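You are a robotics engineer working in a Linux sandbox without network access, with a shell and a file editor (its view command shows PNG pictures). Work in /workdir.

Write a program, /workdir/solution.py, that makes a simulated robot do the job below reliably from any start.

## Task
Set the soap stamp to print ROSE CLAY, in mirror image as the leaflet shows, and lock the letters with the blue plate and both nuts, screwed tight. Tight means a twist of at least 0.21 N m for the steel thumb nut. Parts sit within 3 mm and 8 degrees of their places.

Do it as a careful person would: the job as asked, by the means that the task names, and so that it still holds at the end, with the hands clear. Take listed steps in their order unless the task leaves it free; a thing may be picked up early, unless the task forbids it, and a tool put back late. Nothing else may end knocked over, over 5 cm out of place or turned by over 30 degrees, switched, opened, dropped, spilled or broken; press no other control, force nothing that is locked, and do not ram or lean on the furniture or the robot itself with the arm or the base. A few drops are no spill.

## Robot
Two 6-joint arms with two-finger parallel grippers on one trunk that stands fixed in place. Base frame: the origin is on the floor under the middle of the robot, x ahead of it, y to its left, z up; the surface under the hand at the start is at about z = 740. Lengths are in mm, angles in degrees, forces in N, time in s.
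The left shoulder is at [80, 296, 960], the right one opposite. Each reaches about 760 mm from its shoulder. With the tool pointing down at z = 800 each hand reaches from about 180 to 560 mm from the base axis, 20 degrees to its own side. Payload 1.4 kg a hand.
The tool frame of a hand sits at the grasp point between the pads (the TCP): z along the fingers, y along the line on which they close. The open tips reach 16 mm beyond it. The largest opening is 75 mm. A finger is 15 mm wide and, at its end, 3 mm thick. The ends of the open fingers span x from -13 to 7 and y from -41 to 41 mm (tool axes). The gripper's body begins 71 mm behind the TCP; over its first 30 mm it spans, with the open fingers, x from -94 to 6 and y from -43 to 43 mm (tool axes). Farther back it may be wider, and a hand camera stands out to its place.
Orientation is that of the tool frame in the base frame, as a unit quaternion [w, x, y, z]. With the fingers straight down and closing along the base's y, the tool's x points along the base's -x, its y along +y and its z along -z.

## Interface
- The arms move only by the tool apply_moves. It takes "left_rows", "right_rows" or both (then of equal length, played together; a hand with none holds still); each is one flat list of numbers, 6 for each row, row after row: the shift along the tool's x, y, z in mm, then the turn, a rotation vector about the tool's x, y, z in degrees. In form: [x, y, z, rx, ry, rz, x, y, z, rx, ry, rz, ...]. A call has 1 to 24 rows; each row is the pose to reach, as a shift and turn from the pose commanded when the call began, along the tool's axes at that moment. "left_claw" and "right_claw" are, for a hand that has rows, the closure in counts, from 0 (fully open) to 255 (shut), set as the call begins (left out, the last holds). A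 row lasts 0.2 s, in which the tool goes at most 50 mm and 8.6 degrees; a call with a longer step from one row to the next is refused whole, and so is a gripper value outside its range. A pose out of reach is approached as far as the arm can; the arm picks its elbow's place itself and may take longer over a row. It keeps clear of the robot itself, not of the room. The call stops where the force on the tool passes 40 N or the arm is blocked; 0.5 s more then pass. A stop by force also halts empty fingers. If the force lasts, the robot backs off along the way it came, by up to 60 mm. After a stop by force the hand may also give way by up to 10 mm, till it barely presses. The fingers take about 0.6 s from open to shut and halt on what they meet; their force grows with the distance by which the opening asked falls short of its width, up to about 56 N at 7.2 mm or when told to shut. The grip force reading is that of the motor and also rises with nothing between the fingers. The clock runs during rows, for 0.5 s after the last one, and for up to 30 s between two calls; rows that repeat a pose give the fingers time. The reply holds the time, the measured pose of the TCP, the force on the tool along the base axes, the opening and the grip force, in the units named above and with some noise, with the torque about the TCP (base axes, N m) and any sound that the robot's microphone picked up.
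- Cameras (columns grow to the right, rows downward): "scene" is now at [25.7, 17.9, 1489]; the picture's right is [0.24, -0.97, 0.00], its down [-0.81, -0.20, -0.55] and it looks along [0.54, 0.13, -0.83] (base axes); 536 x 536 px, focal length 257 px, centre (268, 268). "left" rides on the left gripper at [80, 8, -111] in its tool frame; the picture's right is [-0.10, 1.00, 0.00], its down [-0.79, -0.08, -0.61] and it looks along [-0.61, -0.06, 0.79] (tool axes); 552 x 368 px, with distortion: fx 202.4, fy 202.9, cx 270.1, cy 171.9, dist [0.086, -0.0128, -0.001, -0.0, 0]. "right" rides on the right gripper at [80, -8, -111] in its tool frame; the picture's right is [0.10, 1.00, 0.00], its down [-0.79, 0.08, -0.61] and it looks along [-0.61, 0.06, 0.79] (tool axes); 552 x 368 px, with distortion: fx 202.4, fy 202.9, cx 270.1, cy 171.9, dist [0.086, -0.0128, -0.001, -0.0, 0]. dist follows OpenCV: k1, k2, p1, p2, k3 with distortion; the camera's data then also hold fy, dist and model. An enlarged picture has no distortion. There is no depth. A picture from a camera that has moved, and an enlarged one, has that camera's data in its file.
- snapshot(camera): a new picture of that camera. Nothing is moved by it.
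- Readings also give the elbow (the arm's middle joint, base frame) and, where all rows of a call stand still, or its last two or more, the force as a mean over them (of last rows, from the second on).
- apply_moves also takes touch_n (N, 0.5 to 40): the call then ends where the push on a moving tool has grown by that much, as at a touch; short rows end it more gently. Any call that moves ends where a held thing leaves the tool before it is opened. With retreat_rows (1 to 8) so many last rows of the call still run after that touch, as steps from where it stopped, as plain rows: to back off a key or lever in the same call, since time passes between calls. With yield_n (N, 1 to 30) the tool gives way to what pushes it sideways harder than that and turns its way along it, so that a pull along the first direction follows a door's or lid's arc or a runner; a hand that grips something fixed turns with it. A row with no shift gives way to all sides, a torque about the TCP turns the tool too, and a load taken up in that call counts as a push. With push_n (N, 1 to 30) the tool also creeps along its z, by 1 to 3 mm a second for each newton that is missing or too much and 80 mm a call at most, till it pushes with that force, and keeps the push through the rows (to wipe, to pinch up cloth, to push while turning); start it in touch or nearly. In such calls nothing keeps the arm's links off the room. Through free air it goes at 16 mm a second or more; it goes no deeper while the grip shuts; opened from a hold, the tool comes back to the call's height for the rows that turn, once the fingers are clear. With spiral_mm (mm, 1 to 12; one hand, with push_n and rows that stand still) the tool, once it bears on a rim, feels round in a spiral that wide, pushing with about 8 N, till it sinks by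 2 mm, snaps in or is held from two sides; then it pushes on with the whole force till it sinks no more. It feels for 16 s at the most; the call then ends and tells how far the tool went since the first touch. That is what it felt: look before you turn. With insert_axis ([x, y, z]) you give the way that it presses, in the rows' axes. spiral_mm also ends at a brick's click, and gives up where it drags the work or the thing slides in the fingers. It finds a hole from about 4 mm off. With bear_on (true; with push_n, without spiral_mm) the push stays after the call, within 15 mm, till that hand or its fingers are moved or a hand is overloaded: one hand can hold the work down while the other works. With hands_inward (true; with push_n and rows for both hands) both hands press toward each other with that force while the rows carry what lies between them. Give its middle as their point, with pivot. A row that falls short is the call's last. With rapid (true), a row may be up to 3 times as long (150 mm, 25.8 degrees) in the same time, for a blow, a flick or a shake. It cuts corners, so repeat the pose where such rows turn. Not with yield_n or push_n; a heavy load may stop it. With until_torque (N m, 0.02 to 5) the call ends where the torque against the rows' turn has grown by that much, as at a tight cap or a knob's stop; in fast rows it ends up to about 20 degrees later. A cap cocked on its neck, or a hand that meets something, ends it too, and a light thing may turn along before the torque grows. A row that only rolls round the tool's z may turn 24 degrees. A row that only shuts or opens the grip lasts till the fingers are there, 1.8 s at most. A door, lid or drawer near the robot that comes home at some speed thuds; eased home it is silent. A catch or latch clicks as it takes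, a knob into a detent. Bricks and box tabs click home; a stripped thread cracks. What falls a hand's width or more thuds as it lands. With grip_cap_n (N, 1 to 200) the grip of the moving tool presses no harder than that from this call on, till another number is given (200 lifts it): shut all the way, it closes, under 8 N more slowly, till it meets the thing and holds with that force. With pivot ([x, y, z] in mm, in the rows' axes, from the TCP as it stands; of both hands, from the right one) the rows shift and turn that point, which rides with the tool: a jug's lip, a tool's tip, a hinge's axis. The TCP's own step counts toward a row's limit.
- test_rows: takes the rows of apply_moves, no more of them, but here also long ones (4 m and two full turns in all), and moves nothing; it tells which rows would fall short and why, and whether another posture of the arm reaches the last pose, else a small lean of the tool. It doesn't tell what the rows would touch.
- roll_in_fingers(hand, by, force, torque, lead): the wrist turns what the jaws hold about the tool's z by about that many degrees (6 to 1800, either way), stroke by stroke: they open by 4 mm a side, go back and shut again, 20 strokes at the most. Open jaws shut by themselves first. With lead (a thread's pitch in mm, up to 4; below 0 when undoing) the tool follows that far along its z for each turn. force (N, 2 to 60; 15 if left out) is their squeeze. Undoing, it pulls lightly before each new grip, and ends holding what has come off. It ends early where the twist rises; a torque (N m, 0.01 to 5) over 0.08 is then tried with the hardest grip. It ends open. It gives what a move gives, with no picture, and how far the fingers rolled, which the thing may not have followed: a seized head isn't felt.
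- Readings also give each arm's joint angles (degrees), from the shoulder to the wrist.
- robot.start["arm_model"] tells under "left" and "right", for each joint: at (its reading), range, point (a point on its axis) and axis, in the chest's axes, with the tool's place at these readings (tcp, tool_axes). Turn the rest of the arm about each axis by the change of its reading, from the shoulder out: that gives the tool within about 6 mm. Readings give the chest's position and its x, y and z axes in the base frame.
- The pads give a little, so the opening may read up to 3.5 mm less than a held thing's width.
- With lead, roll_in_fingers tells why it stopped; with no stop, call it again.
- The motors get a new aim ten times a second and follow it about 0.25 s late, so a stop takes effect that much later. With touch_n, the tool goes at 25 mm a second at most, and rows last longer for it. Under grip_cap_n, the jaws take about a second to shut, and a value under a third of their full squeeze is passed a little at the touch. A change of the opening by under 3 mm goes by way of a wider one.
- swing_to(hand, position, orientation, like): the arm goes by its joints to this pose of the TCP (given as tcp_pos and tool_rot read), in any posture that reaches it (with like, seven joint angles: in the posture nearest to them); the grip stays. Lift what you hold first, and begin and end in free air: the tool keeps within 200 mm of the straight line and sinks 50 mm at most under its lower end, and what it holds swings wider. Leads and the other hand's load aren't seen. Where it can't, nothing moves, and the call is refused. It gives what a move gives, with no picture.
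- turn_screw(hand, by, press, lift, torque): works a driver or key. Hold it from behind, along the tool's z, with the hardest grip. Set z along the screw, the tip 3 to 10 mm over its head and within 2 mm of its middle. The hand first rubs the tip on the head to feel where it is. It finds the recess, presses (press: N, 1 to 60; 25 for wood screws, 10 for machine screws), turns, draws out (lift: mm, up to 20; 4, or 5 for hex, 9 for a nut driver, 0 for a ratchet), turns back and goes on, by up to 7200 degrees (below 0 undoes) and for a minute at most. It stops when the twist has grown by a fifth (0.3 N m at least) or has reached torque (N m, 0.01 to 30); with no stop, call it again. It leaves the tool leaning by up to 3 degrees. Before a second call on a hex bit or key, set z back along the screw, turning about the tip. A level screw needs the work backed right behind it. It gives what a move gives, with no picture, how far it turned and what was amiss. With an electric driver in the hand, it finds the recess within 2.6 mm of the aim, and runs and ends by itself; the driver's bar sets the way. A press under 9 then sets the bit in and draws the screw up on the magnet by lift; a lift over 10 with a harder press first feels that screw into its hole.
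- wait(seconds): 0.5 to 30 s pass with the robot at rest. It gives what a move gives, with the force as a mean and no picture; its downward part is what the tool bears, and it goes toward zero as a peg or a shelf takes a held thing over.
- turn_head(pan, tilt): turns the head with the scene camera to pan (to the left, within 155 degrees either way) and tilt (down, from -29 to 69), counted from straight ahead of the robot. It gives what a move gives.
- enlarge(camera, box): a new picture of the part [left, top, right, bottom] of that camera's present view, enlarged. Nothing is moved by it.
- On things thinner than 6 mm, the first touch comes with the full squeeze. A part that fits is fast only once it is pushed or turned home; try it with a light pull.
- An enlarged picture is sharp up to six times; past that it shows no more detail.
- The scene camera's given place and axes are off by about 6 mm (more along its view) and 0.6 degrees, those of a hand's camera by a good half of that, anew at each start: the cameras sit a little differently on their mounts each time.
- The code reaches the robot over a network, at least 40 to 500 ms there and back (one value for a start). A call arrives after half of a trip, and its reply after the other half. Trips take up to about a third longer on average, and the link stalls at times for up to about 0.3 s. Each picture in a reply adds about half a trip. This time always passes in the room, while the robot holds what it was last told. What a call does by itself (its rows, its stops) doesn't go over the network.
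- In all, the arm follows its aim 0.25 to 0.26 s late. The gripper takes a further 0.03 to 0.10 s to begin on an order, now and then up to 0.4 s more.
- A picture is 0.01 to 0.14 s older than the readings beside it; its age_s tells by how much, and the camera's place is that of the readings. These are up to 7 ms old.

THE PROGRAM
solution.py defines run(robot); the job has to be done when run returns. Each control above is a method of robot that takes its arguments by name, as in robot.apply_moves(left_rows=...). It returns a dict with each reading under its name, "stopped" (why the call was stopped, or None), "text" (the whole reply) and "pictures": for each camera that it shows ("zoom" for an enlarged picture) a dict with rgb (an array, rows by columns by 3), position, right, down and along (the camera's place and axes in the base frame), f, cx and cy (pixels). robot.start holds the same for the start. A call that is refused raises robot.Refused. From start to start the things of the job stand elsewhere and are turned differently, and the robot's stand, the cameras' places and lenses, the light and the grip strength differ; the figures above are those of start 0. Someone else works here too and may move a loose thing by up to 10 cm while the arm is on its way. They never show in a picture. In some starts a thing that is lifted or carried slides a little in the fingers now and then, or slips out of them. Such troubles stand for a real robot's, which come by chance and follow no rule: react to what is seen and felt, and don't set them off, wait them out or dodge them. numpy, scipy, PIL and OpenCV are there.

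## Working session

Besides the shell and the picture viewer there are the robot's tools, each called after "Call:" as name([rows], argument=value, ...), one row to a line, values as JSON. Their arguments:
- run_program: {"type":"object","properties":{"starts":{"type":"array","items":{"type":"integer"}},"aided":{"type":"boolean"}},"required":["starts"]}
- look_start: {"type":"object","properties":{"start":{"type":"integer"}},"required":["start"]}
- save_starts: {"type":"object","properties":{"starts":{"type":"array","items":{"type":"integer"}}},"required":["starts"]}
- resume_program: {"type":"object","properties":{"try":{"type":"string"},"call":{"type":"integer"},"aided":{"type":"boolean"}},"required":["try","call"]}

Start 0 reads:
clock: 0.0
left_tcp_pos: [311.1, 243.0, 963.0]
left_tool_rot: [0.001, -0.002, 1.0, -0.003]
left_ft_force: [0.6, 0.6, -0.2]
left_wrist_torque: [0.01, -0.02, -0.01]
left_opening: 75.0
left_grip_force: 0.1
left_joint angles: [10.7, 6.2, 0.0, 101.9, 71.7, 89.7, 10.9]
left_elbow: [107.1, 291.0, 1222.1]
right_tcp_pos: [266.8, -55.8, 962.7]
right_tool_rot: [-0.001, -0.002, 1.0, -0.002]
right_ft_force: [0.0, 0.2, 0.1]
right_wrist_torque: [-0.03, 0.0, -0.03]
right_opening: 75.0
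right_grip_force: 0.1
right_joint angles: [44.2, 17.4, 0.0, 88.5, 74.4, 90.0, 44.1]
right_elbow: [131.2, -230.9, 1211.8]
chest position: [-0.0, 0.1, 959.9]
chest axes: [[1.0, 0.0004, 0.0], [-0.0004, 1.0, 0.0], [0.0, 0.0, 1.0]]
head pan, tilt: [14.0, 56.3]
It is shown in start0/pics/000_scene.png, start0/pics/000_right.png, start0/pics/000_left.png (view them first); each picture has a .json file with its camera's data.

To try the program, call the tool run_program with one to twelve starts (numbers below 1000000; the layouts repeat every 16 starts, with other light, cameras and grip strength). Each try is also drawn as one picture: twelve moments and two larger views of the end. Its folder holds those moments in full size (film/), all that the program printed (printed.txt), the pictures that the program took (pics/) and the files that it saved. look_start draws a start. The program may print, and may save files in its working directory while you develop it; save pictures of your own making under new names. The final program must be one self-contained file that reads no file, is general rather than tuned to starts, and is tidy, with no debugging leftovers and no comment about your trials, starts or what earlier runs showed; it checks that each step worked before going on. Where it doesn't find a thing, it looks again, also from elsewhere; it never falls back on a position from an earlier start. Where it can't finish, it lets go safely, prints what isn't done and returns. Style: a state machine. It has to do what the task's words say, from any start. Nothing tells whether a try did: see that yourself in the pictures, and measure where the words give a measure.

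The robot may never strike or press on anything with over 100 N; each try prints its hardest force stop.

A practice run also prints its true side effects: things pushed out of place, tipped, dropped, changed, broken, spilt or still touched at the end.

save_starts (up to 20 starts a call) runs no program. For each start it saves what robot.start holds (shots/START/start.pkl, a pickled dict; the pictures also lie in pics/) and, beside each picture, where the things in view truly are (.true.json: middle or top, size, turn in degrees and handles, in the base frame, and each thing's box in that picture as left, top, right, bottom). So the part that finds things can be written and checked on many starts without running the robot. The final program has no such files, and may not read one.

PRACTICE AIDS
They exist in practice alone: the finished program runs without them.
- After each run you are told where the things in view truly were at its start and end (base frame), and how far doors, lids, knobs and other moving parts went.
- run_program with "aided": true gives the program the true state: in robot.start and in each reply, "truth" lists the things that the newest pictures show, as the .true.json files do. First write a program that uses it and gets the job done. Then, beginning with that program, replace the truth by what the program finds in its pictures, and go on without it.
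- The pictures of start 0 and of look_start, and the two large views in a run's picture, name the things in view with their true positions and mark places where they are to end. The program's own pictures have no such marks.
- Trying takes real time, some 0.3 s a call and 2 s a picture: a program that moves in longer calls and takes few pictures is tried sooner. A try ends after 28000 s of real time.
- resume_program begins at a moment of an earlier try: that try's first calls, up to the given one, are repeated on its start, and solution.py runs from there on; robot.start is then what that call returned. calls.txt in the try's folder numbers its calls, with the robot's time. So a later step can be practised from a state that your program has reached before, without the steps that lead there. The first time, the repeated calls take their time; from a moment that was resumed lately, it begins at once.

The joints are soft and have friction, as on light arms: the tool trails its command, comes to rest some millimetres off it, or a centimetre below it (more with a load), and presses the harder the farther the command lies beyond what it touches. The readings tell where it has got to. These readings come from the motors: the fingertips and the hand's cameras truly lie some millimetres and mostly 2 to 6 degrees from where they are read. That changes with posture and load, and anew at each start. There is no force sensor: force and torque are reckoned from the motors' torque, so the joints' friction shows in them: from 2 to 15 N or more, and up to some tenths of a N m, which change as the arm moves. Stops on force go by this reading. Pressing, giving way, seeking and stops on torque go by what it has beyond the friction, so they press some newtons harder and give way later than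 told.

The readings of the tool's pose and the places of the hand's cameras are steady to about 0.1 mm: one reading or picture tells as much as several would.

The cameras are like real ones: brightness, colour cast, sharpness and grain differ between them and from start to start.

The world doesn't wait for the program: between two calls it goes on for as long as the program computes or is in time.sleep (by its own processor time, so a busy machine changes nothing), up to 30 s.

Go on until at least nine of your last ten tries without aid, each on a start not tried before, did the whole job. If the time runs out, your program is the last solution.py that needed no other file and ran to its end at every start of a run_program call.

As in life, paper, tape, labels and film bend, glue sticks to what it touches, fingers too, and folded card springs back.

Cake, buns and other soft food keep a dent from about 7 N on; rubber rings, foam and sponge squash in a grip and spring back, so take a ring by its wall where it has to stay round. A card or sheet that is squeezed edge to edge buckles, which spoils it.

```bash
cd /workdir; ls -laR . | head -50; cat start0/pics/*.json; nproc; free -g; python3 -c "import cv2, scipy, numpy; print(cv2.__version__, scipy.__version__, numpy.__version__)"; pip list 2>/dev/null
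```

```text
.:
total 16
drwxr-xr-x  4 agent agent 4096 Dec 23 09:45 .
drwxr-xr-x 22 root  root  4096 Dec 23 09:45 ..
drwxr-xr-x  2 agent agent 4096 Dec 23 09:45 pics
drwxr-xr-x  3 agent agent 4096 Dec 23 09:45 start0

./pics:
total 8
drwxr-xr-x 2 agent agent 4096 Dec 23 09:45 .
drwxr-xr-x 4 agent agent 4096 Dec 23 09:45 ..

./start0:
total 12
drwxr-xr-x 3 agent agent 4096 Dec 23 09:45 .
drwxr-xr-x 4 agent agent 4096 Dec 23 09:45 ..
drwxr-xr-x 2 agent agent 4096 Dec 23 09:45 pics

./start0/pics:
total 956
drwxr-xr-x 2 agent agent   4096 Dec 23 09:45 .
drwxr-xr-x 3 agent agent   4096 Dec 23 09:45 ..
-rw-r--r-- 1 agent agent    272 Jan  1  1970 000_left.json
-rw-r--r-- 1 agent agent 280663 Jan  1  1970 000_left.png
-rw-r--r-- 1 agent agent    271 Jan  1  1970 000_right.json
-rw-r--r-- 1 agent agent 237985 Jan  1  1970 000_right.png
-rw-r--r-- 1 agent agent    194 Jan  1  1970 000_scene.json
-rw-r--r-- 1 agent agent 432784 Jan  1  1970 000_scene.png
{"position": [229.1, 251.0, 1074.2], "right": [0.0924, 0.9957, -0.0062], "down": [0.7859, -0.0692, 0.6146], "along": [0.6115, -0.0617, -0.7888], "f": 202.4, "cx": 270.1, "cy": 171.9, "fy": 202.9, "dist": [0.086, -0.0128, -0.001, -0.0, 0], "model": "radial", "age_s": 0.02}{"position": [186.4, -63.6, 1074.4], "right": [-0.1016, 0.9949, -0.0027], "down": [0.7878, 0.0821, 0.6105], "along": [0.6075, 0.0599, -0.792], "f": 202.4, "cx": 270.1, "cy": 171.9, "fy": 202.9, "dist": [0.086, -0.0128, -0.001, -0.0, 0], "model": "radial", "age_s": 0.053}{"position": [25.7, 17.9, 1489.0], "right": [0.2426, -0.9701, 0.0], "down": [-0.8075, -0.2019, -0.5543], "along": [0.5377, 0.1344, -0.8323], "f": 256.7, "cx": 268.0, "cy": 268.0, "age_s": 0.037}2
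               total        used        free      shared  buff/cache   available
Mem:               3           0           3           0           0           3
Swap:              0           0           0
4.12.0 1.16.1 2.3.5
```

View /workdir/start0/pics/000_scene.png

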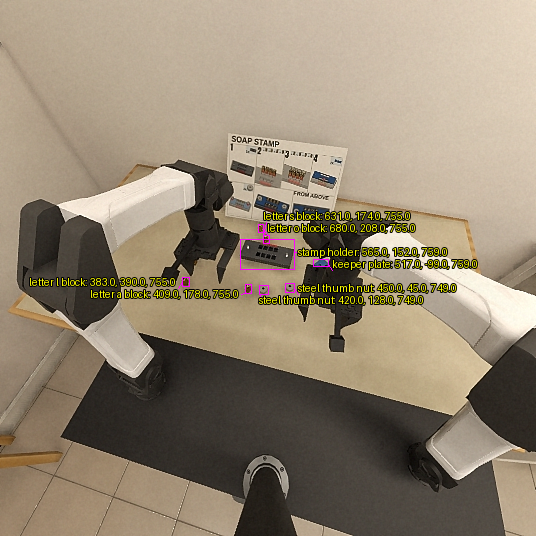

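View /workdir/start0/pics/000_right.png

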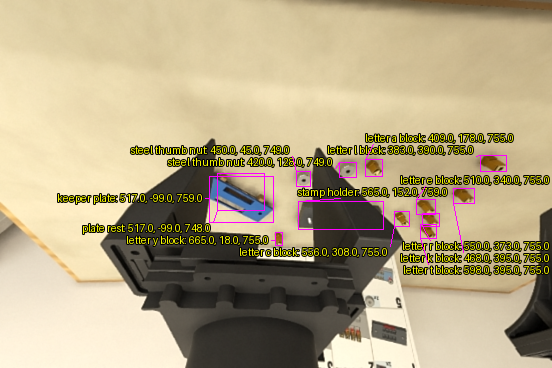

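View /workdir/start0/pics/000_left.png

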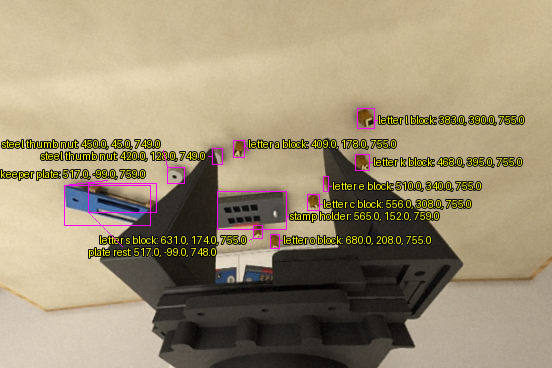

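Call:
save_starts(starts=[0,1,2,3,4,5,6,7,8,9,10,11,12,13,14,15])

```text
shots/0: start.pkl, pics/000_scene.true.json, pics/000_right.true.json, pics/000_left.true.json
shots/1: start.pkl, pics/000_scene.true.json, pics/000_right.true.json, pics/000_left.true.json
shots/2: start.pkl, pics/000_scene.true.json, pics/000_right.true.json, pics/000_left.true.json
shots/3: start.pkl, pics/000_scene.true.json, pics/000_right.true.json, pics/000_left.true.json
shots/4: start.pkl, pics/000_scene.true.json, pics/000_right.true.json, pics/000_left.true.json
shots/5: start.pkl, pics/000_scene.true.json, pics/000_right.true.json, pics/000_left.true.json
shots/6: start.pkl, pics/000_scene.true.json, pics/000_right.true.json, pics/000_left.true.json
shots/7: start.pkl, pics/000_scene.true.json, pics/000_right.true.json, pics/000_left.true.json
shots/8: start.pkl, pics/000_scene.true.json, pics/000_right.true.json, pics/000_left.true.json
shots/9: start.pkl, pics/000_scene.true.json, pics/000_right.true.json, pics/000_left.true.json
shots/10: start.pkl, pics/000_scene.true.json, pics/000_right.true.json, pics/000_left.true.json
shots/11: start.pkl, pics/000_scene.true.json, pics/000_right.true.json, pics/000_left.true.json
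shots/12: start.pkl, pics/000_scene.true.json, pics/000_right.true.json, pics/000_left.true.json
shots/13: start.pkl, pics/000_scene.true.json, pics/000_right.true.json, pics/000_left.true.json
shots/14: start.pkl, pics/000_scene.true.json, pics/000_right.true.json, pics/000_left.true.json
shots/15: start.pkl, pics/000_scene.true.json, pics/000_right.true.json, pics/000_left.true.json
```

```bash
cd /workdir; ls -R shots/0; cat shots/0/pics/000_scene.true.json; echo; cat shots/0/pics/000_right.true.json; python3 -c "
import pickle
s=pickle.load(open('shots/0/start.pkl','rb'))
for k,v in s.items():
    if k=='pictures':
        for c,p in v.items(): print(c,{kk:(vv if kk!='rgb' else vv.shape) for kk,vv in p.items()})
    else: print(k,':',v)
"
```

```text
shots/0:
pics
start.pkl

shots/0/pics:
000_left.json
000_left.png
000_left.true.json
000_right.json
000_right.png
000_right.true.json
000_scene.json
000_scene.png
000_scene.true.json
{"time_s": 0.0, "things": [{"name": "stamp holder", "centre": [565.0, 152.0, 759.0], "size": [184.0, 76.0, 37.0], "yaw": 90.0, "tilt": 0, "foot_top_z": [740.0, 777.0], "box": [240, 239, 294, 269]}, {"name": "letter r block", "centre": [550.0, 373.0, 755.0], "size": [14.0, 18.0, 31.0], "yaw": -109.0, "tilt": 0, "foot_top_z": [740.0, 771.0]}, {"name": "letter o block", "centre": [680.0, 208.0, 755.0], "size": [14.0, 18.0, 31.0], "yaw": 131.0, "tilt": 0, "foot_top_z": [740.0, 771.0], "box": [258, 224, 263, 232]}, {"name": "letter s block", "centre": [631.0, 174.0, 755.0], "size": [14.0, 18.0, 31.0], "yaw": 50.0, "tilt": 0, "foot_top_z": [740.0, 771.0], "box": [263, 235, 269, 243]}, {"name": "letter e block", "centre": [510.0, 340.0, 755.0], "size": [14.0, 18.0, 31.0], "yaw": -8.0, "tilt": 0, "foot_top_z": [740.0, 771.0]}, {"name": "letter c block",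 "centre": [556.0, 308.0, 755.0], "size": [14.0, 18.0, 31.0], "yaw": 47.0, "tilt": 0, "foot_top_z": [740.0, 771.0]}, {"name": "letter l block", "centre": [383.0, 390.0, 755.0], "size": [14.0, 18.0, 31.0], "yaw": -76.0, "tilt": 0, "foot_top_z": [740.0, 771.0], "box": [182, 277, 189, 286]}, {"name": "letter a block", "centre": [409.0, 178.0, 755.0], "size": [14.0, 18.0, 31.0], "yaw": 66.0, "tilt": 0, "foot_top_z": [740.0, 771.0], "box": [245, 284, 251, 293]}, {"name": "letter y block", "centre": [665.0, 18.0, 755.0], "size": [14.0, 18.0, 31.0], "yaw": -50.0, "tilt": 0, "foot_top_z": [740.0, 771.0]}, {"name": "keeper plate", "centre": [517.0, -99.0, 759.0], "size": [176.0, 58.0, 6.0], "yaw": -124.0, "tilt": 0, "foot_top_z": [756.0, 762.0], "box": [313, 259, 328, 266]}, {"name": "steel thumb nut", "centre": [420.0, 128.0, 749.0], "size": [29.0, 29.0, 18.0], "yaw": -55.0, "tilt": 0, "foot_top_z": [740.0, 758.0], "box": [259, 285, 268, 294]}, {"name": "steel thumb nut", "centre": [450.0, 45.0, 749.0], "size": [29.0, 29.0, 18.0], "yaw": -165.0, "tilt": 0, "foot_top_z": [740.0, 758.0], "box": [285, 283, 294, 292]}, {"name": "letter k block", "centre": [468.0, 395.0, 755.0], "size": [14.0, 18.0, 31.0], "yaw": -90.0, "tilt": 0, "foot_top_z": [740.0, 771.0]}, {"name": "plate rest", "centre": [517.0, -99.0, 748.0], "size": [112.0, 72.0, 16.0], "yaw": -124.0, "tilt": 0, "foot_top_z": [740.0, 756.0]}, {"name": "letter t block", "centre": [598.0, 395.0, 755.0], "size": [14.0, 18.0, 31.0], "yaw": -90.0, "tilt": 0, "foot_top_z": [740.0, 771.0]}]}
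{"time_s": 0.0, "things": [{"name": "stamp holder", "centre": [565.0, 152.0, 759.0], "size": [184.0, 76.0, 37.0], "yaw": 90.0, "tilt": 0, "foot_top_z": [740.0, 777.0], "box": [298, 201, 383, 229]}, {"name": "letter r block", "centre": [550.0, 373.0, 755.0], "size": [14.0, 18.0, 31.0], "yaw": -109.0, "tilt": 0, "foot_top_z": [740.0, 771.0], "box": [422, 213, 439, 226]}, {"name": "letter o block", "centre": [680.0, 208.0, 755.0], "size": [14.0, 18.0, 31.0], "yaw": 131.0, "tilt": 0, "foot_top_z": [740.0, 771.0]}, {"name": "letter s block", "centre": [631.0, 174.0, 755.0], "size": [14.0, 18.0, 31.0], "yaw": 50.0, "tilt": 0, "foot_top_z": [740.0, 771.0]}, {"name": "letter e block", "centre": [510.0, 340.0, 755.0], "size": [14.0, 18.0, 31.0], "yaw": -8.0, "tilt": 0, "foot_top_z": [740.0, 771.0], "box": [416, 199, 435, 214]}, {"name": "letter c block", "centre": [556.0, 308.0, 755.0], "size": [14.0, 18.0, 31.0], "yaw": 47.0, "tilt": 0, "foot_top_z": [740.0, 771.0], "box": [394, 211, 409, 226]}, {"name": "letter l block", "centre": [383.0, 390.0, 755.0], "size": [14.0, 18.0, 31.0], "yaw": -76.0, "tilt": 0, "foot_top_z": [740.0, 771.0], "box": [480, 155, 506, 171]}, {"name": "letter a block", "centre": [409.0, 178.0, 755.0], "size": [14.0, 18.0, 31.0], "yaw": 66.0, "tilt": 0, "foot_top_z": [740.0, 771.0], "box": [365, 159, 382, 176]}, {"name": "letter y block", "centre": [665.0, 18.0, 755.0], "size": [14.0, 18.0, 31.0], "yaw": -50.0, "tilt": 0, "foot_top_z": [740.0, 771.0], "box": [275, 232, 282, 245]}, {"name": "keeper plate", "centre": [517.0, -99.0, 759.0], "size": [176.0, 58.0, 6.0], "yaw": -124.0, "tilt": 0, "foot_top_z": [756.0, 762.0], "box": [209, 176, 273, 222]}, {"name": "steel thumb nut", "centre": [420.0, 128.0, 749.0], "size": [29.0, 29.0, 18.0], "yaw": -55.0, "tilt":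 0, "foot_top_z": [740.0, 758.0], "box": [339, 162, 356, 177]}, {"name": "steel thumb nut", "centre": [450.0, 45.0, 749.0], "size": [29.0, 29.0, 18.0], "yaw": -165.0, "tilt": 0, "foot_top_z": [740.0, 758.0], "box": [296, 171, 310, 186]}, {"name": "letter k block", "centre": [468.0, 395.0, 755.0], "size": [14.0, 18.0, 31.0], "yaw": -90.0, "tilt": 0, "foot_top_z": [740.0, 771.0], "box": [453, 188, 474, 203]}, {"name": "plate rest", "centre": [517.0, -99.0, 748.0], "size": [112.0, 72.0, 16.0], "yaw": -124.0, "tilt": 0, "foot_top_z": [740.0, 756.0], "box": [217, 173, 264, 210]}, {"name": "letter t block", "centre": [598.0, 395.0, 755.0], "size": [14.0, 18.0, 31.0], "yaw": -90.0, "tilt": 0, "foot_top_z": [740.0, 771.0], "box": [420, 224, 436, 238]}]}stopped : None
text : clock: 0.0
left_tcp_pos: [311.1, 243.0, 963.0]
left_tool_rot: [0.001, -0.002, 1.0, -0.003]
left_ft_force: [0.6, 0.6, -0.2]
left_wrist_torque: [0.01, -0.02, -0.01]
left_opening: 75.0
left_grip_force: 0.1
left_joint angles: [10.7, 6.2, 0.0, 101.9, 71.7, 89.7, 10.9]
left_elbow: [107.1, 291.0, 1222.1]
right_tcp_pos: [266.8, -55.8, 962.7]
right_tool_rot: [-0.001, -0.002, 1.0, -0.002]
right_ft_force: [0.0, 0.2, 0.1]
right_wrist_torque: [-0.03, 0.0, -0.03]
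right_opening: 75.0
right_grip_force: 0.1
right_joint angles: [44.2, 17.4, 0.0, 88.5, 74.4, 90.0, 44.1]
right_elbow: [131.2, -230.9, 1211.8]
chest position: [-0.0, 0.1, 959.9]
chest axes: [[1.0, 0.0004, 0.0], [-0.0004, 1.0, 0.0], [0.0, 0.0, 1.0]]
head pan, tilt: [14.0, 56.3]
clock : 0.0
left_tcp_pos : [311.1, 243.0, 963.0]
left_tool_rot : [0.001, -0.002, 1.0, -0.003]
left_ft_force : [0.6, 0.6, -0.2]
left_wrist_torque : [0.01, -0.02, -0.01]
left_opening : 75.0
left_grip_force : 0.1
left_joint angles : [10.7, 6.2, 0.0, 101.9, 71.7, 89.7, 10.9]
left_elbow : [107.1, 291.0, 1222.1]
right_tcp_pos : [266.8, -55.8, 962.7]
right_tool_rot : [-0.001, -0.002, 1.0, -0.002]
right_ft_force : [0.0, 0.2, 0.1]
right_wrist_torque : [-0.03, 0.0, -0.03]
right_opening : 75.0
right_grip_force : 0.1
right_joint angles : [44.2, 17.4, 0.0, 88.5, 74.4, 90.0, 44.1]
right_elbow : [131.2, -230.9, 1211.8]
chest position : [-0.0, 0.1, 959.9]
chest axes : [[1.0, 0.0004, 0.0], [-0.0004, 1.0, 0.0], [0.0, 0.0, 1.0]]
head pan, tilt : [14.0, 56.3]
scene {'position': array([  25.7,   17.9, 1489. ]), 'right': array([ 0.2426, -0.9701,  0.    ]), 'down': array([-0.8075, -0.2019, -0.5543]), 'along': array([ 0.5377,  0.1344, -0.8323]), 'f': 256.7, 'cx': 268.0, 'cy': 268.0, 'age_s': 0.037, 'rgb': (536, 536, 3)}
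right {'position': array([ 186.4,  -63.6, 1074.4]), 'right': array([-0.1016,  0.9949, -0.0027]), 'down': array([0.7878, 0.0821, 0.6105]), 'along': array([ 0.6075,  0.0599, -0.792 ]), 'f': 202.4, 'cx': 270.1, 'cy': 171.9, 'fy': 202.9, 'dist': array([ 0.086 , -0.0128, -0.001 , -0.    ,  0.    ]), 'model': 'radial', 'age_s': 0.053, 'rgb': (368, 552, 3)}
left {'position': array([ 229.1,  251. , 1074.2]), 'right': array([ 0.0924,  0.9957, -0.0062]), 'down': array([ 0.7859, -0.0692,  0.6146]), 'along': array([ 0.6115, -0.0617, -0.7888]), 'f': 202.4, 'cx': 270.1, 'cy': 171.9, 'fy': 202.9, 'dist': array([ 0.086 , -0.0128, -0.001 , -0.    ,  0.    ]), 'model': 'radial', 'age_s': 0.02, 'rgb': (368, 552, 3)}
arm_model : {'left': {'at': [10.73, 6.17, 0.0, 101.92, 71.71, 89.67, 10.92], 'range': [[-148.0, 173.0], [-88.0, 118.0], [0.0, 0.0], [2.0, 175.0], [-88.0, 88.0], [2.0, 178.0], [-118.0, 118.0]], 'point': [[60.0, 300.0, -40.9], [79.6, 296.3, 0.0], [79.6, 296.3, 0.0], [107.5, 291.0, 262.5], [354.6, 244.1, 243.5], [393.7, 236.7, 169.6], [355.0, 243.9, 134.2]], 'axis': [[0.0, 0.0, -1.0], [0.1862, 0.9825, 0.0], [0.0, 0.0, 0.0], [0.1862, 0.9825, 0.0], [0.1862, 0.9825, 0.0], [0.9825, -0.1862, 0.0036], [-0.0025, 0.0063, 1.0]], 'slides': [False, False, False, False, False, False, False], 'tcp': [311.3, 242.9, 3.0], 'tool_axes': [[-1.0, -0.0033, -0.0025], [-0.0033, 1.0, -0.0063], [0.0025, -0.0063, -1.0]]}, 'right': {'at': [44.24, 17.35, 0.0, 88.46, 74.37, 90.05, 44.11], 'range': [[-148.0, 173.0], [-88.0, 118.0], [0.0, 0.0], [2.0, 175.0], [-88.0, 88.0], [2.0, 178.0], [-118.0, 118.0]], 'point': [[60.0, -300.0, -40.9], [74.3, -286.0, 0.0], [74.3, -286.0, 0.0], [130.7, -231.1, 252.0], [311.3, -55.2, 242.9], [339.5, -27.8, 168.8], [311.1, -55.5, 133.6]], 'axis': [[0.0, 0.0, 1.0], [-0.6977, 0.7164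, 0.0], [0.0, 0.0, 0.0], [-0.6977, 0.7164, 0.0], [-0.6977, 0.7164, 0.0], [-0.7164, -0.6977, 0.0033], [-0.0018, -0.0029, -1.0]], 'slides': [False, False, False, False, False, False, False], 'tcp': [266.9, -56.0, 2.7], 'tool_axes': [[-1.0, -0.0024, 0.0018], [-0.0024, 1.0, -0.0029], [-0.0018, -0.0029, -1.0]]}}
```

```bash
cd /workdir; python3 -c "
import json,pickle
for s in range(16):
    t=json.load(open(f'shots/{s}/pics/000_scene.true.json'))['things']
    st=pickle.load(open(f'shots/{s}/start.pkl','rb'))
    print('START',s, st['left_tcp_pos'], st['right_tcp_pos'], st['head pan, tilt'], st['chest position'], st['chest axes'][0], st['pictures']['scene']['position'], st['pictures']['scene']['f'],st['pictures']['left']['f'])
    print('   ', '; '.join(f\"{x['name'].replace('letter ','').replace(' block','').replace('steel thumb ','')} {x['centre'][0]:.0f},{x['centre'][1]:.0f},{x['foot_top_z'][0]:.0f}@{x['yaw']:.0f}\" + (f' tilt{x[\"tilt\"]}' if x['tilt'] else '') for x in t))
    print('   ', {x['name']:x['size'] for x in t if 'letter' not in x['name'] or ' r ' in x['name']})
"
python3 -c "
from PIL import Image
W=Image.new('RGB',(536*4,536*4))
for s in range(16):
    W.paste(Image.open(f'/workdir/shots/{s}/pics/000_scene.png'),((s%4)*536,(s//4)*536))
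W.save('/tmp/all.png')"
```

```text
START 0 [311.1, 243.0, 963.0] [266.8, -55.8, 962.7] [14.0, 56.3] [-0.0, 0.1, 959.9] [1.0, 0.0004, 0.0] [  25.7   17.9 1489. ] 256.7 202.4
    stamp holder 565,152,740@90; r 550,373,740@-109; o 680,208,740@131; s 631,174,740@50; e 510,340,740@-8; c 556,308,740@47; l 383,390,740@-76; a 409,178,740@66; y 665,18,740@-50; keeper plate 517,-99,756@-124; nut 420,128,740@-55; nut 450,45,740@-165; k 468,395,740@-90; plate rest 517,-99,740@-124; t 598,395,740@-90
    {'stamp holder': [184.0, 76.0, 37.0], 'letter r block': [14.0, 18.0, 31.0], 'keeper plate': [176.0, 58.0, 6.0], 'steel thumb nut': [29.0, 29.0, 18.0], 'plate rest': [112.0, 72.0, 16.0]}
START 1 [342.4, 196.7, 962.8] [316.0, -107.6, 962.8] [2.7, 60.0] [-0.0, -0.0, 960.1] [1.0, 0.0004, 0.0] [  23.4    3.3 1484.4] 220.8 202.4
    stamp holder 360,149,740@162; r 666,161,740@-1; o 571,173,740@37; s 533,85,740@-53; e 547,352,740@-78; c 491,158,740@-85; l 618,52,740@-103; a 491,21,740@-171; y 591,131,740@-169; keeper plate 489,-146,756@-113; nut 626,10,740@-102; nut 645,-84,740@116; plate rest 489,-146,740@-113; k 468,345,740@-90; t 598,345,740@-90
    {'stamp holder': [184.0, 76.0, 37.0], 'letter r block': [14.0, 18.0, 31.0], 'keeper plate': [176.0, 58.0, 6.0], 'steel thumb nut': [29.0, 29.0, 18.0], 'plate rest': [112.0, 72.0, 16.0]}
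START 2 [271.8, 449.1, 960.6] [331.8, -211.5, 961.8] [8.2, 48.9] [0.0, 0.0, 959.9] [1.0, 0.0, 0.0] [  35.    11.7 1499.2] 208.2 202.4
    stamp holder 526,64,740@-93; r 500,-113,740@-176; s 426,-123,740@165; e 437,-74,740@57; c 508,219,740@13; l 407,39,740@172; a 559,338,740@99; y 727,289,740@-134; keeper plate 581,-211,756@-105; nut 621,-29,740@-97; nut 471,-316,740@-90; k 468,295,740@-90; plate rest 581,-211,740@-105; t 598,295,740@-90
    {'stamp holder': [184.0, 76.0, 37.0], 'letter r block': [14.0, 18.0, 31.0], 'keeper plate': [176.0, 58.0, 6.0], 'steel thumb nut': [29.0, 29.0, 18.0], 'plate rest': [112.0, 72.0, 16.0]}
START 3 [301.3, 254.4, 962.5] [270.5, -39.5, 961.5] [11.4, 56.8] [0.0, -0.0, 960.1] [1.0, 0.0004, 0.0] [  25.9   14.5 1488.5] 260.2 202.4
    stamp holder 543,150,740@-90; r 466,125,740@-125; o 615,119,740@-65; s 423,96,740@-116; e 657,14,740@-168; c 633,245,740@59; l 399,254,740@-115; a 476,304,740@122; y 539,25,740@170; keeper plate 459,-72,756@-82; nut 418,177,740@-19; nut 686,109,740@127; plate rest 459,-72,740@-82; k 468,395,740@-90; t 598,395,740@-90
    {'stamp holder': [184.0, 76.0, 37.0], 'letter r block': [14.0, 18.0, 31.0], 'keeper plate': [176.0, 58.0, 6.0], 'steel thumb nut': [29.0, 29.0, 18.0], 'plate rest': [112.0, 72.0, 16.0]}
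START 4 [248.6, 476.8, 962.2] [321.2, -89.9, 962.8] [0.8, 67.4] [-0.0, 0.0, 959.8] [1.0, 0.0004, 0.0] [1.3900e+01 8.0000e-01 1.4761e+03] 223.5 202.4
    stamp holder 609,49,740@173; r 348,293,740@11; o 386,223,740@2; s 608,126,740@-8; e 522,458,740@-36; c 518,376,740@-13; l 548,147,740@-33; a 480,109,740@-168; y 588,-72,740@-170; keeper plate 488,-161,756@-119; nut 468,17,740@-13; nut 444,168,740@138; plate rest 488,-161,740@-119; k 468,345,740@-90; t 598,345,740@-90
    {'stamp holder': [184.0, 76.0, 37.0], 'letter r block': [14.0, 18.0, 31.0], 'keeper plate': [176.0, 58.0, 6.0], 'steel thumb nut': [29.0, 29.0, 18.0], 'plate rest': [112.0, 72.0, 16.0]}
START 5 [253.2, 476.3, 963.0] [313.6, -114.0, 963.1] [2.5, 52.3] [-0.0, 0.1, 959.9] [1.0, 0.0004, 0.0] [  32.3    3.5 1494.5] 275.2 202.4
    stamp holder 423,-97,740@-18; r 449,106,740@-7; o 642,429,740@156; s 537,116,740@79; e 628,200,740@27; c 568,256,740@-11; l 614,269,740@166; a 522,316,740@-159; y 502,74,740@-161; keeper plate 624,-56,756@-105; nut 522,174,740@-115; nut 380,-202,740@149; k 468,345,740@-90; plate rest 624,-56,740@-105; t 598,345,740@-90
    {'stamp holder': [184.0, 76.0, 37.0], 'letter r block': [14.0, 18.0, 31.0], 'keeper plate': [176.0, 58.0, 6.0], 'steel thumb nut': [29.0, 29.0, 18.0], 'plate rest': [112.0, 72.0, 16.0]}
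START 6 [352.8, 176.7, 963.1] [309.6, -122.9, 963.7] [12.8, 58.7] [0.1, -0.1, 959.9] [1.0, 0.0, 0.0] [  23.4   15.7 1486.2] 242.0 202.4
    stamp holder 533,189,740@-11; r 391,192,740@89; o 572,310,740@-31; s 650,-152,740@83; e 383,294,740@-24; c 305,174,740@-34; l 328,36,740@116; a 618,427,740@11; y 405,-9,740@-105; keeper plate 561,-52,756@-101; nut 470,61,740@-101; nut 354,-54,740@87; k 468,345,740@-90; plate rest 561,-52,740@-101; t 598,345,740@-90
    {'stamp holder': [184.0, 76.0, 37.0], 'letter r block': [14.0, 18.0, 31.0], 'keeper plate': [176.0, 58.0, 6.0], 'steel thumb nut': [29.0, 29.0, 18.0], 'plate rest': [112.0, 72.0, 16.0]}
START 7 [252.5, 473.7, 961.2] [320.3, -94.1, 963.2] [-0.1, 61.5] [0.1, 0.0, 960.1] [1.0, 0.0004, 0.0] [ 2.1700e+01 -1.0000e-01  1.4828e+03] 274.1 202.4
    stamp holder 289,150,740@88; r 628,168,740@-140; o 380,-25,740@119; s 648,-16,740@-3; e 491,10,740@107; c 545,438,740@-2; l 561,-31,740@-136; a 435,203,740@149; y 578,32,740@-9; keeper plate 481,-127,756@-72; nut 481,180,740@-28; nut 538,142,740@102; plate rest 481,-127,740@-72; k 468,345,740@-90; t 598,345,740@-90
    {'stamp holder': [184.0, 76.0, 37.0], 'letter r block': [14.0, 18.0, 31.0], 'keeper plate': [176.0, 58.0, 6.0], 'steel thumb nut': [29.0, 29.0, 18.0], 'plate rest': [112.0, 72.0, 16.0]}
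START 8 [281.4, 439.6, 988.9] [286.9, -168.0, 1000.6] [6.6, 59.4] [0.1, 0.0, 959.9] [1.0, 0.0, 0.0] [  23.9    8.1 1485.3] 212.9 202.4
    stamp holder 449,-121,740@65; r 697,307,740@-123; o 439,163,740@97; s 472,119,740@-125; c 537,305,740@166; l 348,35,740@44; a 550,123,740@121; keeper plate 581,-199,756@-92; nut 485,-343,740@54; nut 562,-61,740@-42; k 468,295,740@-90; plate rest 581,-199,740@-92; t 598,295,740@-90
    {'stamp holder': [184.0, 76.0, 37.0], 'letter r block': [14.0, 18.0, 31.0], 'keeper plate': [176.0, 58.0, 6.0], 'steel thumb nut': [29.0, 29.0, 18.0], 'plate rest': [112.0, 72.0, 16.0]}
START 9 [361.7, 220.8, 963.3] [316.7, -102.2, 962.6] [5.1, 58.3] [-0.1, -0.1, 960.0] [1.0, 0.0, 0.0] [  25.3    6.4 1486.5] 253.1 202.4
    stamp holder 528,111,740@2; r 653,47,740@-123; o 608,-31,740@-89; s 637,-65,740@-167; e 416,187,740@-172; c 523,292,740@49; l 393,111,740@-77; a 545,346,740@40; y 340,121,740@78; keeper plate 514,-127,756@-117; nut 346,45,740@118; nut 466,11,740@-145; k 468,345,740@-90; plate rest 514,-127,740@-117; t 598,345,740@-90
    {'stamp holder': [184.0, 76.0, 37.0], 'letter r block': [14.0, 18.0, 31.0], 'keeper plate': [176.0, 58.0, 6.0], 'steel thumb nut': [29.0, 29.0, 18.0], 'plate rest': [112.0, 72.0, 16.0]}
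START 10 [334.3, 212.1, 956.8] [304.2, -135.2, 988.4] [11.9, 59.6] [-0.2, 0.0, 960.0] [1.0, 0.0004, 0.0] [  22.5   14.4 1484.9] 221.4 202.4
    stamp holder 529,83,740@140; r 503,332,740@131; o 625,217,740@-162; s 676,65,740@112; e 475,264,740@-83; c 431,318,740@149; l 348,121,740@81; a 589,381,740@133; y 575,220,740@-136; keeper plate 627,-114,756@-94; nut 332,-103,740@43; nut 477,-155,740@154; k 468,345,740@-90; t 598,345,740@-90; plate rest 627,-114,740@-94
    {'stamp holder': [184.0, 76.0, 37.0], 'letter r block': [14.0, 18.0, 31.0], 'keeper plate': [176.0, 58.0, 6.0], 'steel thumb nut': [29.0, 29.0, 18.0], 'plate rest': [112.0, 72.0, 16.0]}
START 11 [305.3, 136.1, 963.7] [265.4, -456.2, 1013.8] [4.4, 50.1] [-0.2, 0.0, 959.9] [1.0, 0.0, 0.0] [  34.3    6.2 1497.4] 201.3 202.4
    stamp holder 503,94,740@-4; r 523,290,740@-42; s 414,-91,740@-96; e 473,-54,740@-167; c 683,3,740@-57; l 356,183,740@-41; a 492,-10,740@-135; y 512,-58,740@56; keeper plate 599,-217,756@-75; nut 602,-39,740@-62; nut 471,-266,740@-24; k 468,245,740@-90; t 598,245,740@-90
    {'stamp holder': [184.0, 76.0, 37.0], 'letter r block': [14.0, 18.0, 31.0], 'keeper plate': [176.0, 58.0, 6.0], 'steel thumb nut': [29.0, 29.0, 18.0]}
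START 12 [316.0, 110.3, 963.0] [248.7, -477.8, 962.8] [-6.9, 61.4] [-0.1, -0.2, 960.1] [1.0, 0.0004, 0.0] [  21.3   -8.2 1482.7] 267.9 202.4
    stamp holder 519,52,740@80; r 394,77,740@-117; o 678,-18,740@57; s 510,-201,740@171; e 626,95,740@109; c 525,191,740@-75; l 689,54,740@-106; a 458,-169,740@-18; y 379,-84,740@65; keeper plate 584,-176,756@-80; nut 444,-332,740@-178; nut 461,-113,740@-172; t 598,245,740@-90
    {'stamp holder': [184.0, 76.0, 37.0], 'letter r block': [14.0, 18.0, 31.0], 'keeper plate': [176.0, 58.0, 6.0], 'steel thumb nut': [29.0, 29.0, 18.0]}
START 13 [254.7, 474.8, 971.3] [303.2, -140.1, 963.5] [17.1, 64.4] [0.1, -0.1, 959.9] [1.0, 0.0, 0.0] [  15.1   18.8 1479.3] 217.4 202.4
    stamp holder 322,-101,740@172; r 445,101,740@21; o 645,73,740@29; s 467,63,740@108; e 606,276,740@150; c 492,118,740@-103; l 537,247,740@65; a 562,377,740@-145; y 711,352,740@60; keeper plate 573,10,756@-82; nut 416,44,740@-140; nut 467,209,740@11; k 468,345,740@-90; plate rest 573,10,740@-82; t 598,345,740@-90
    {'stamp holder': [184.0, 76.0, 37.0], 'letter r block': [14.0, 18.0, 31.0], 'keeper plate': [176.0, 58.0, 6.0], 'steel thumb nut': [29.0, 29.0, 18.0], 'plate rest': [112.0, 72.0, 16.0]}
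START 14 [301.8, 142.4, 1016.0] [260.4, -80.0, 1004.3] [1.9, 57.8] [-0.0, 0.2, 960.2] [1.0, 0.0004, 0.0] [  26.2    2.5 1487.2] 233.2 202.4
    stamp holder 457,39,740@90; r 531,168,740@85; o 623,48,740@53; s 590,-48,740@-179; e 648,96,740@51; c 674,37,740@6; l 491,201,740@-83; a 430,249,740@-151; y 356,101,740@52; keeper plate 545,-194,756@-65; nut 644,-122,740@-15; nut 363,-223,740@131; k 468,295,740@-90; plate rest 545,-194,740@-65; t 598,295,740@-90
    {'stamp holder': [184.0, 76.0, 37.0], 'letter r block': [14.0, 18.0, 31.0], 'keeper plate': [176.0, 58.0, 6.0], 'steel thumb nut': [29.0, 29.0, 18.0], 'plate rest': [112.0, 72.0, 16.0]}
START 15 [300.2, 255.3, 993.4] [266.1, -60.5, 962.7] [19.7, 49.7] [0.0, 0.1, 960.0] [1.0, 0.0, 0.0] [  30.3   27.3 1497.9] 229.3 202.4
    stamp holder 544,126,740@-137; r 678,205,740@-44; o 577,254,740@29; s 692,114,740@-27; e 425,371,740@116; c 701,469,740@-67; l 444,316,740@-84; a 423,204,740@-117; y 404,471,740@80; keeper plate 598,-98,756@-110; nut 340,-44,740@87; nut 400,24,740@157; k 468,395,740@-90; plate rest 598,-98,740@-110; t 598,395,740@-90
    {'stamp holder': [184.0, 76.0, 37.0], 'letter r block': [14.0, 18.0, 31.0], 'keeper plate': [176.0, 58.0, 6.0], 'steel thumb nut': [29.0, 29.0, 18.0], 'plate rest': [112.0, 72.0, 16.0]}
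```

View /tmp/all.png

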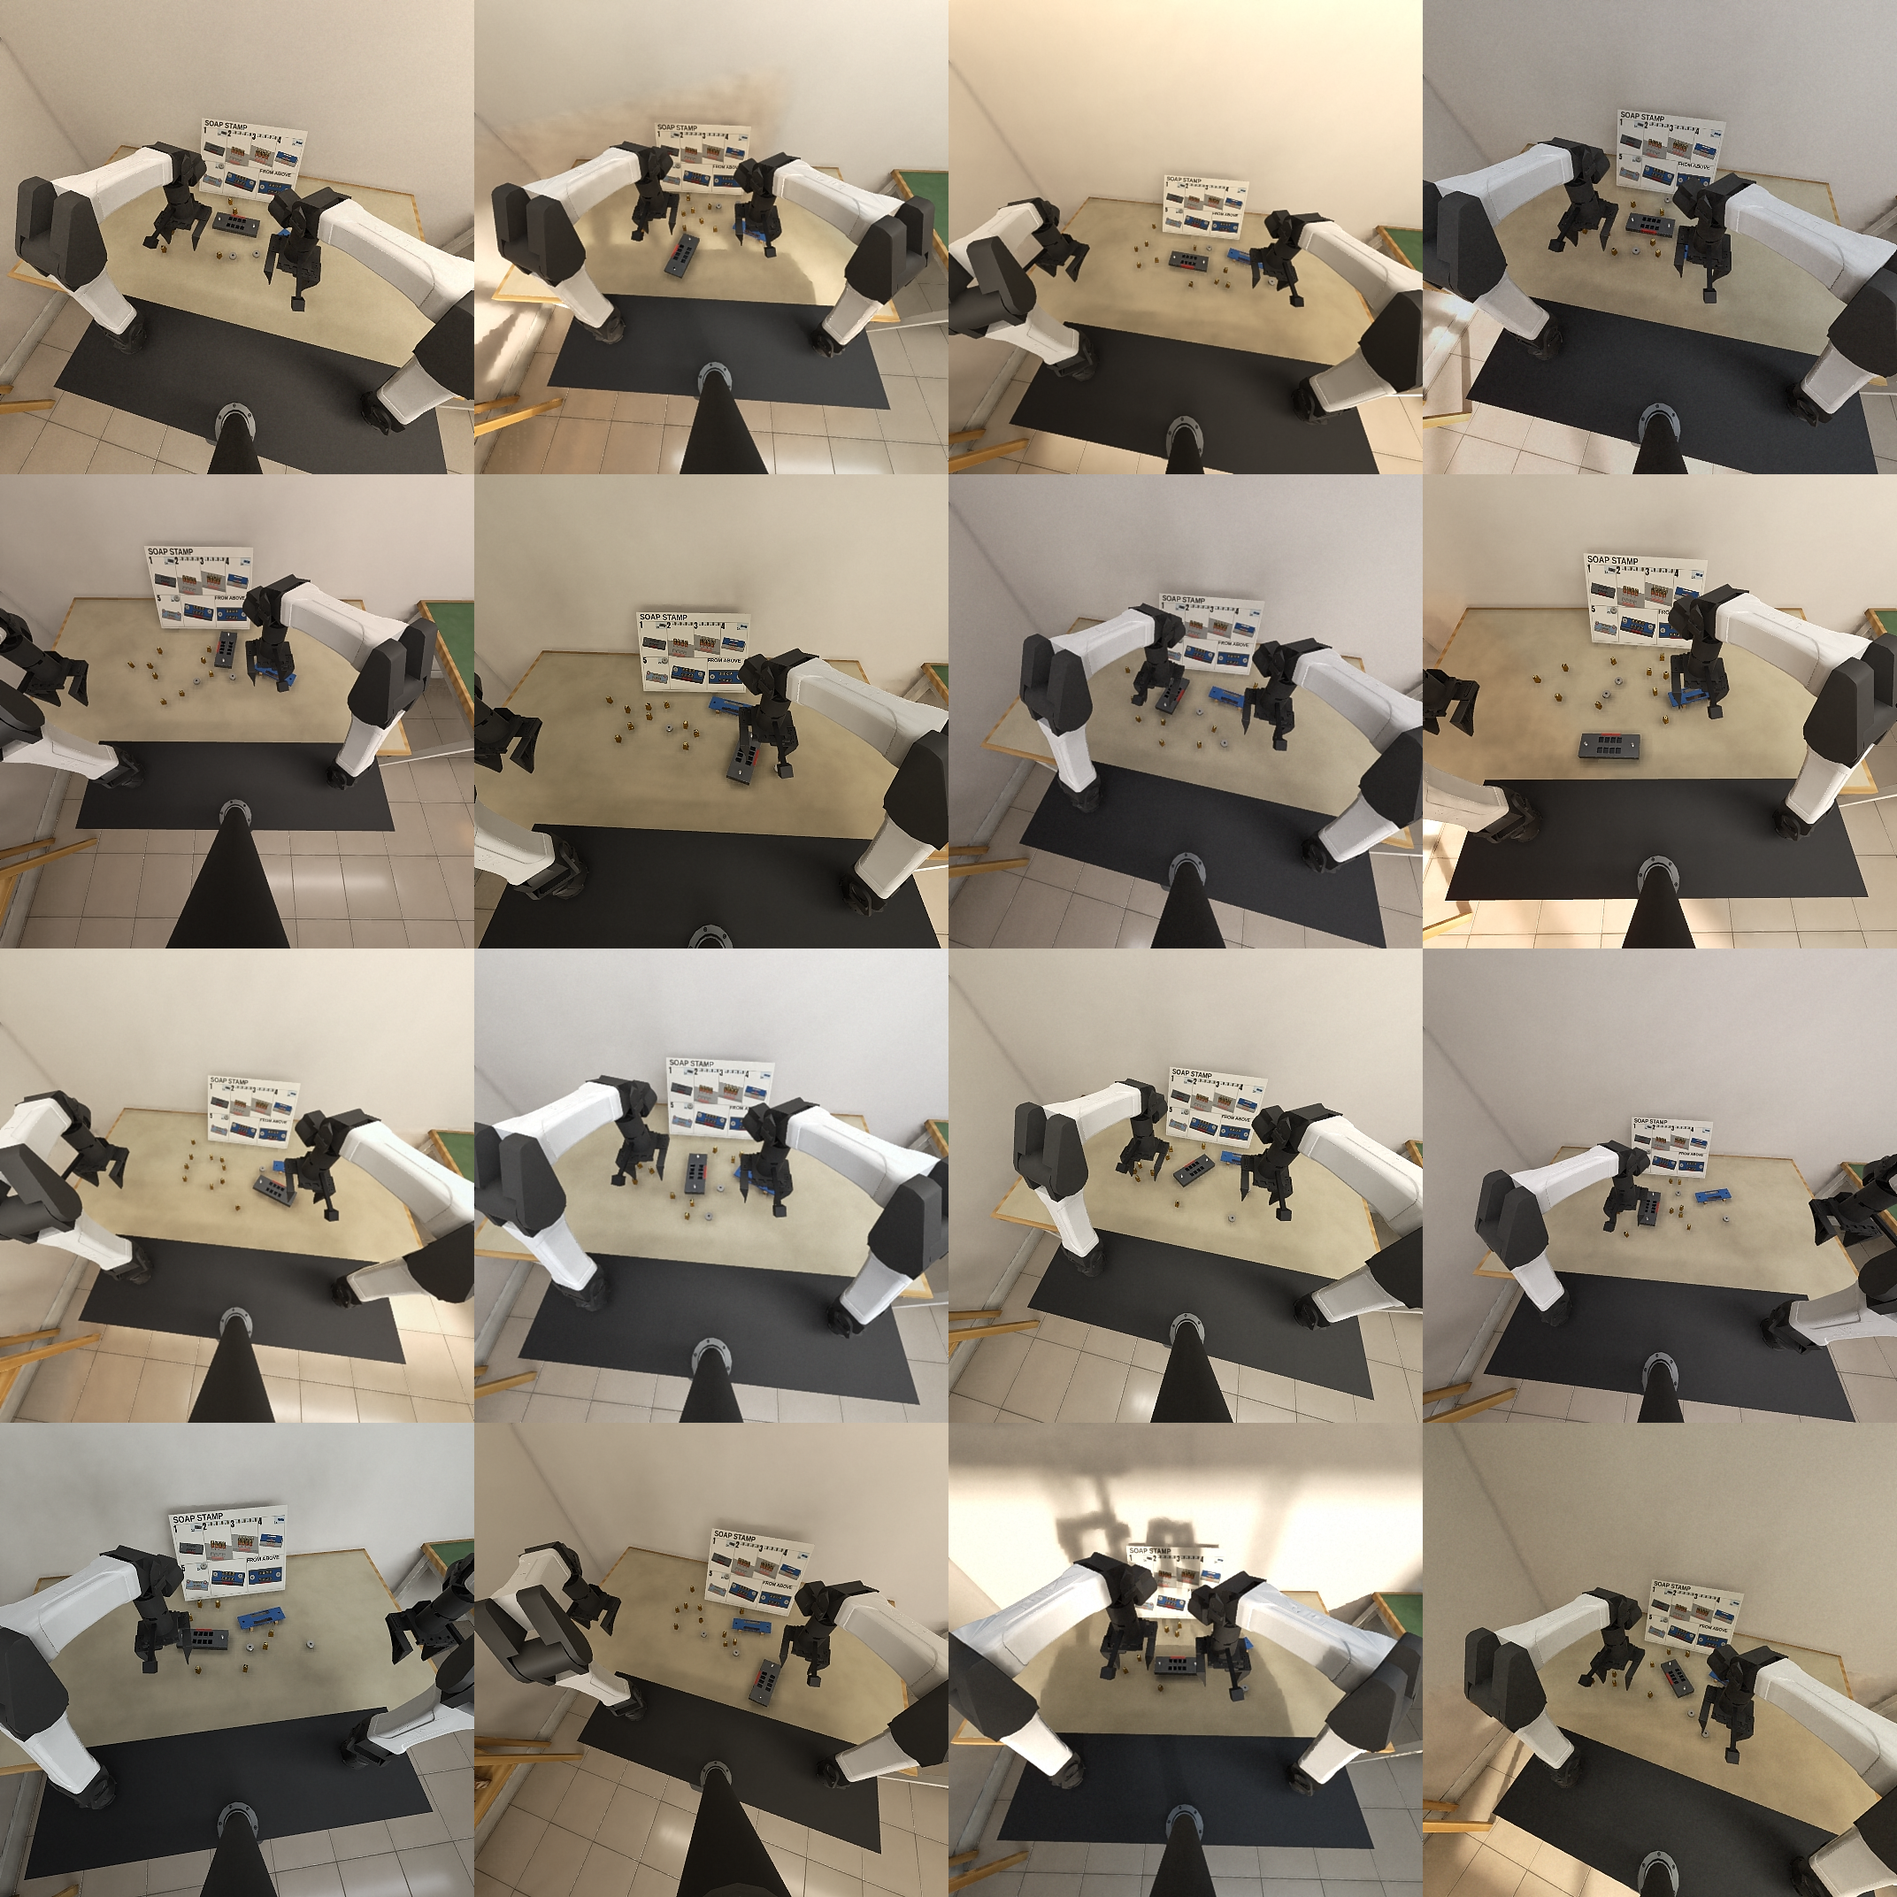

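```bash
cd /workdir; cat > solution.py <<'EOF'
import numpy as np, pickle
from PIL import Image
def proj(p, X):
    d=np.array(X,float)-p['position']
    return p['cx']+p['f']*d@p['right']/(d@p['along']), p['cy']+p['f']*d@p['down']/(d@p['along'])
def run(robot):
    s=robot.start
    print([m for m in dir(robot) if not m.startswith('_')])
    r=robot.swing_to(hand='left',position=[250,480,960],orientation=[0,0,1,0]); print(r['text'], list(r.keys()))
    r=robot.swing_to(hand='right',position=[250,-480,960],orientation=[0,0,1,0]); print(r['text'])
    r=robot.snapshot(camera='scene'); print(r['text'], list(r.keys()))
    p=r['pictures']['scene']
    T={t['name']:t for t in r['truth']}
    for box in ([220,125,355,235],[225,130,290,195],[285,135,350,200],[220,170,285,235],[275,175,340,240]):
        r=robot.enlarge(camera='scene',box=box); print(r['text'],{k:(v if k!='rgb' else v.shape) for k,v in r['pictures']['zoom'].items()})
    for n,w in (('stamp holder',40),('keeper plate',40),('letter a block',30),('letter r block',30)):
        u,v=proj(p,T[n]['centre'])
        r=robot.enlarge(camera='scene',box=[int(u-w),int(v-w),int(u+w),int(v+w)])
EOF
```

```text
(no output)
```

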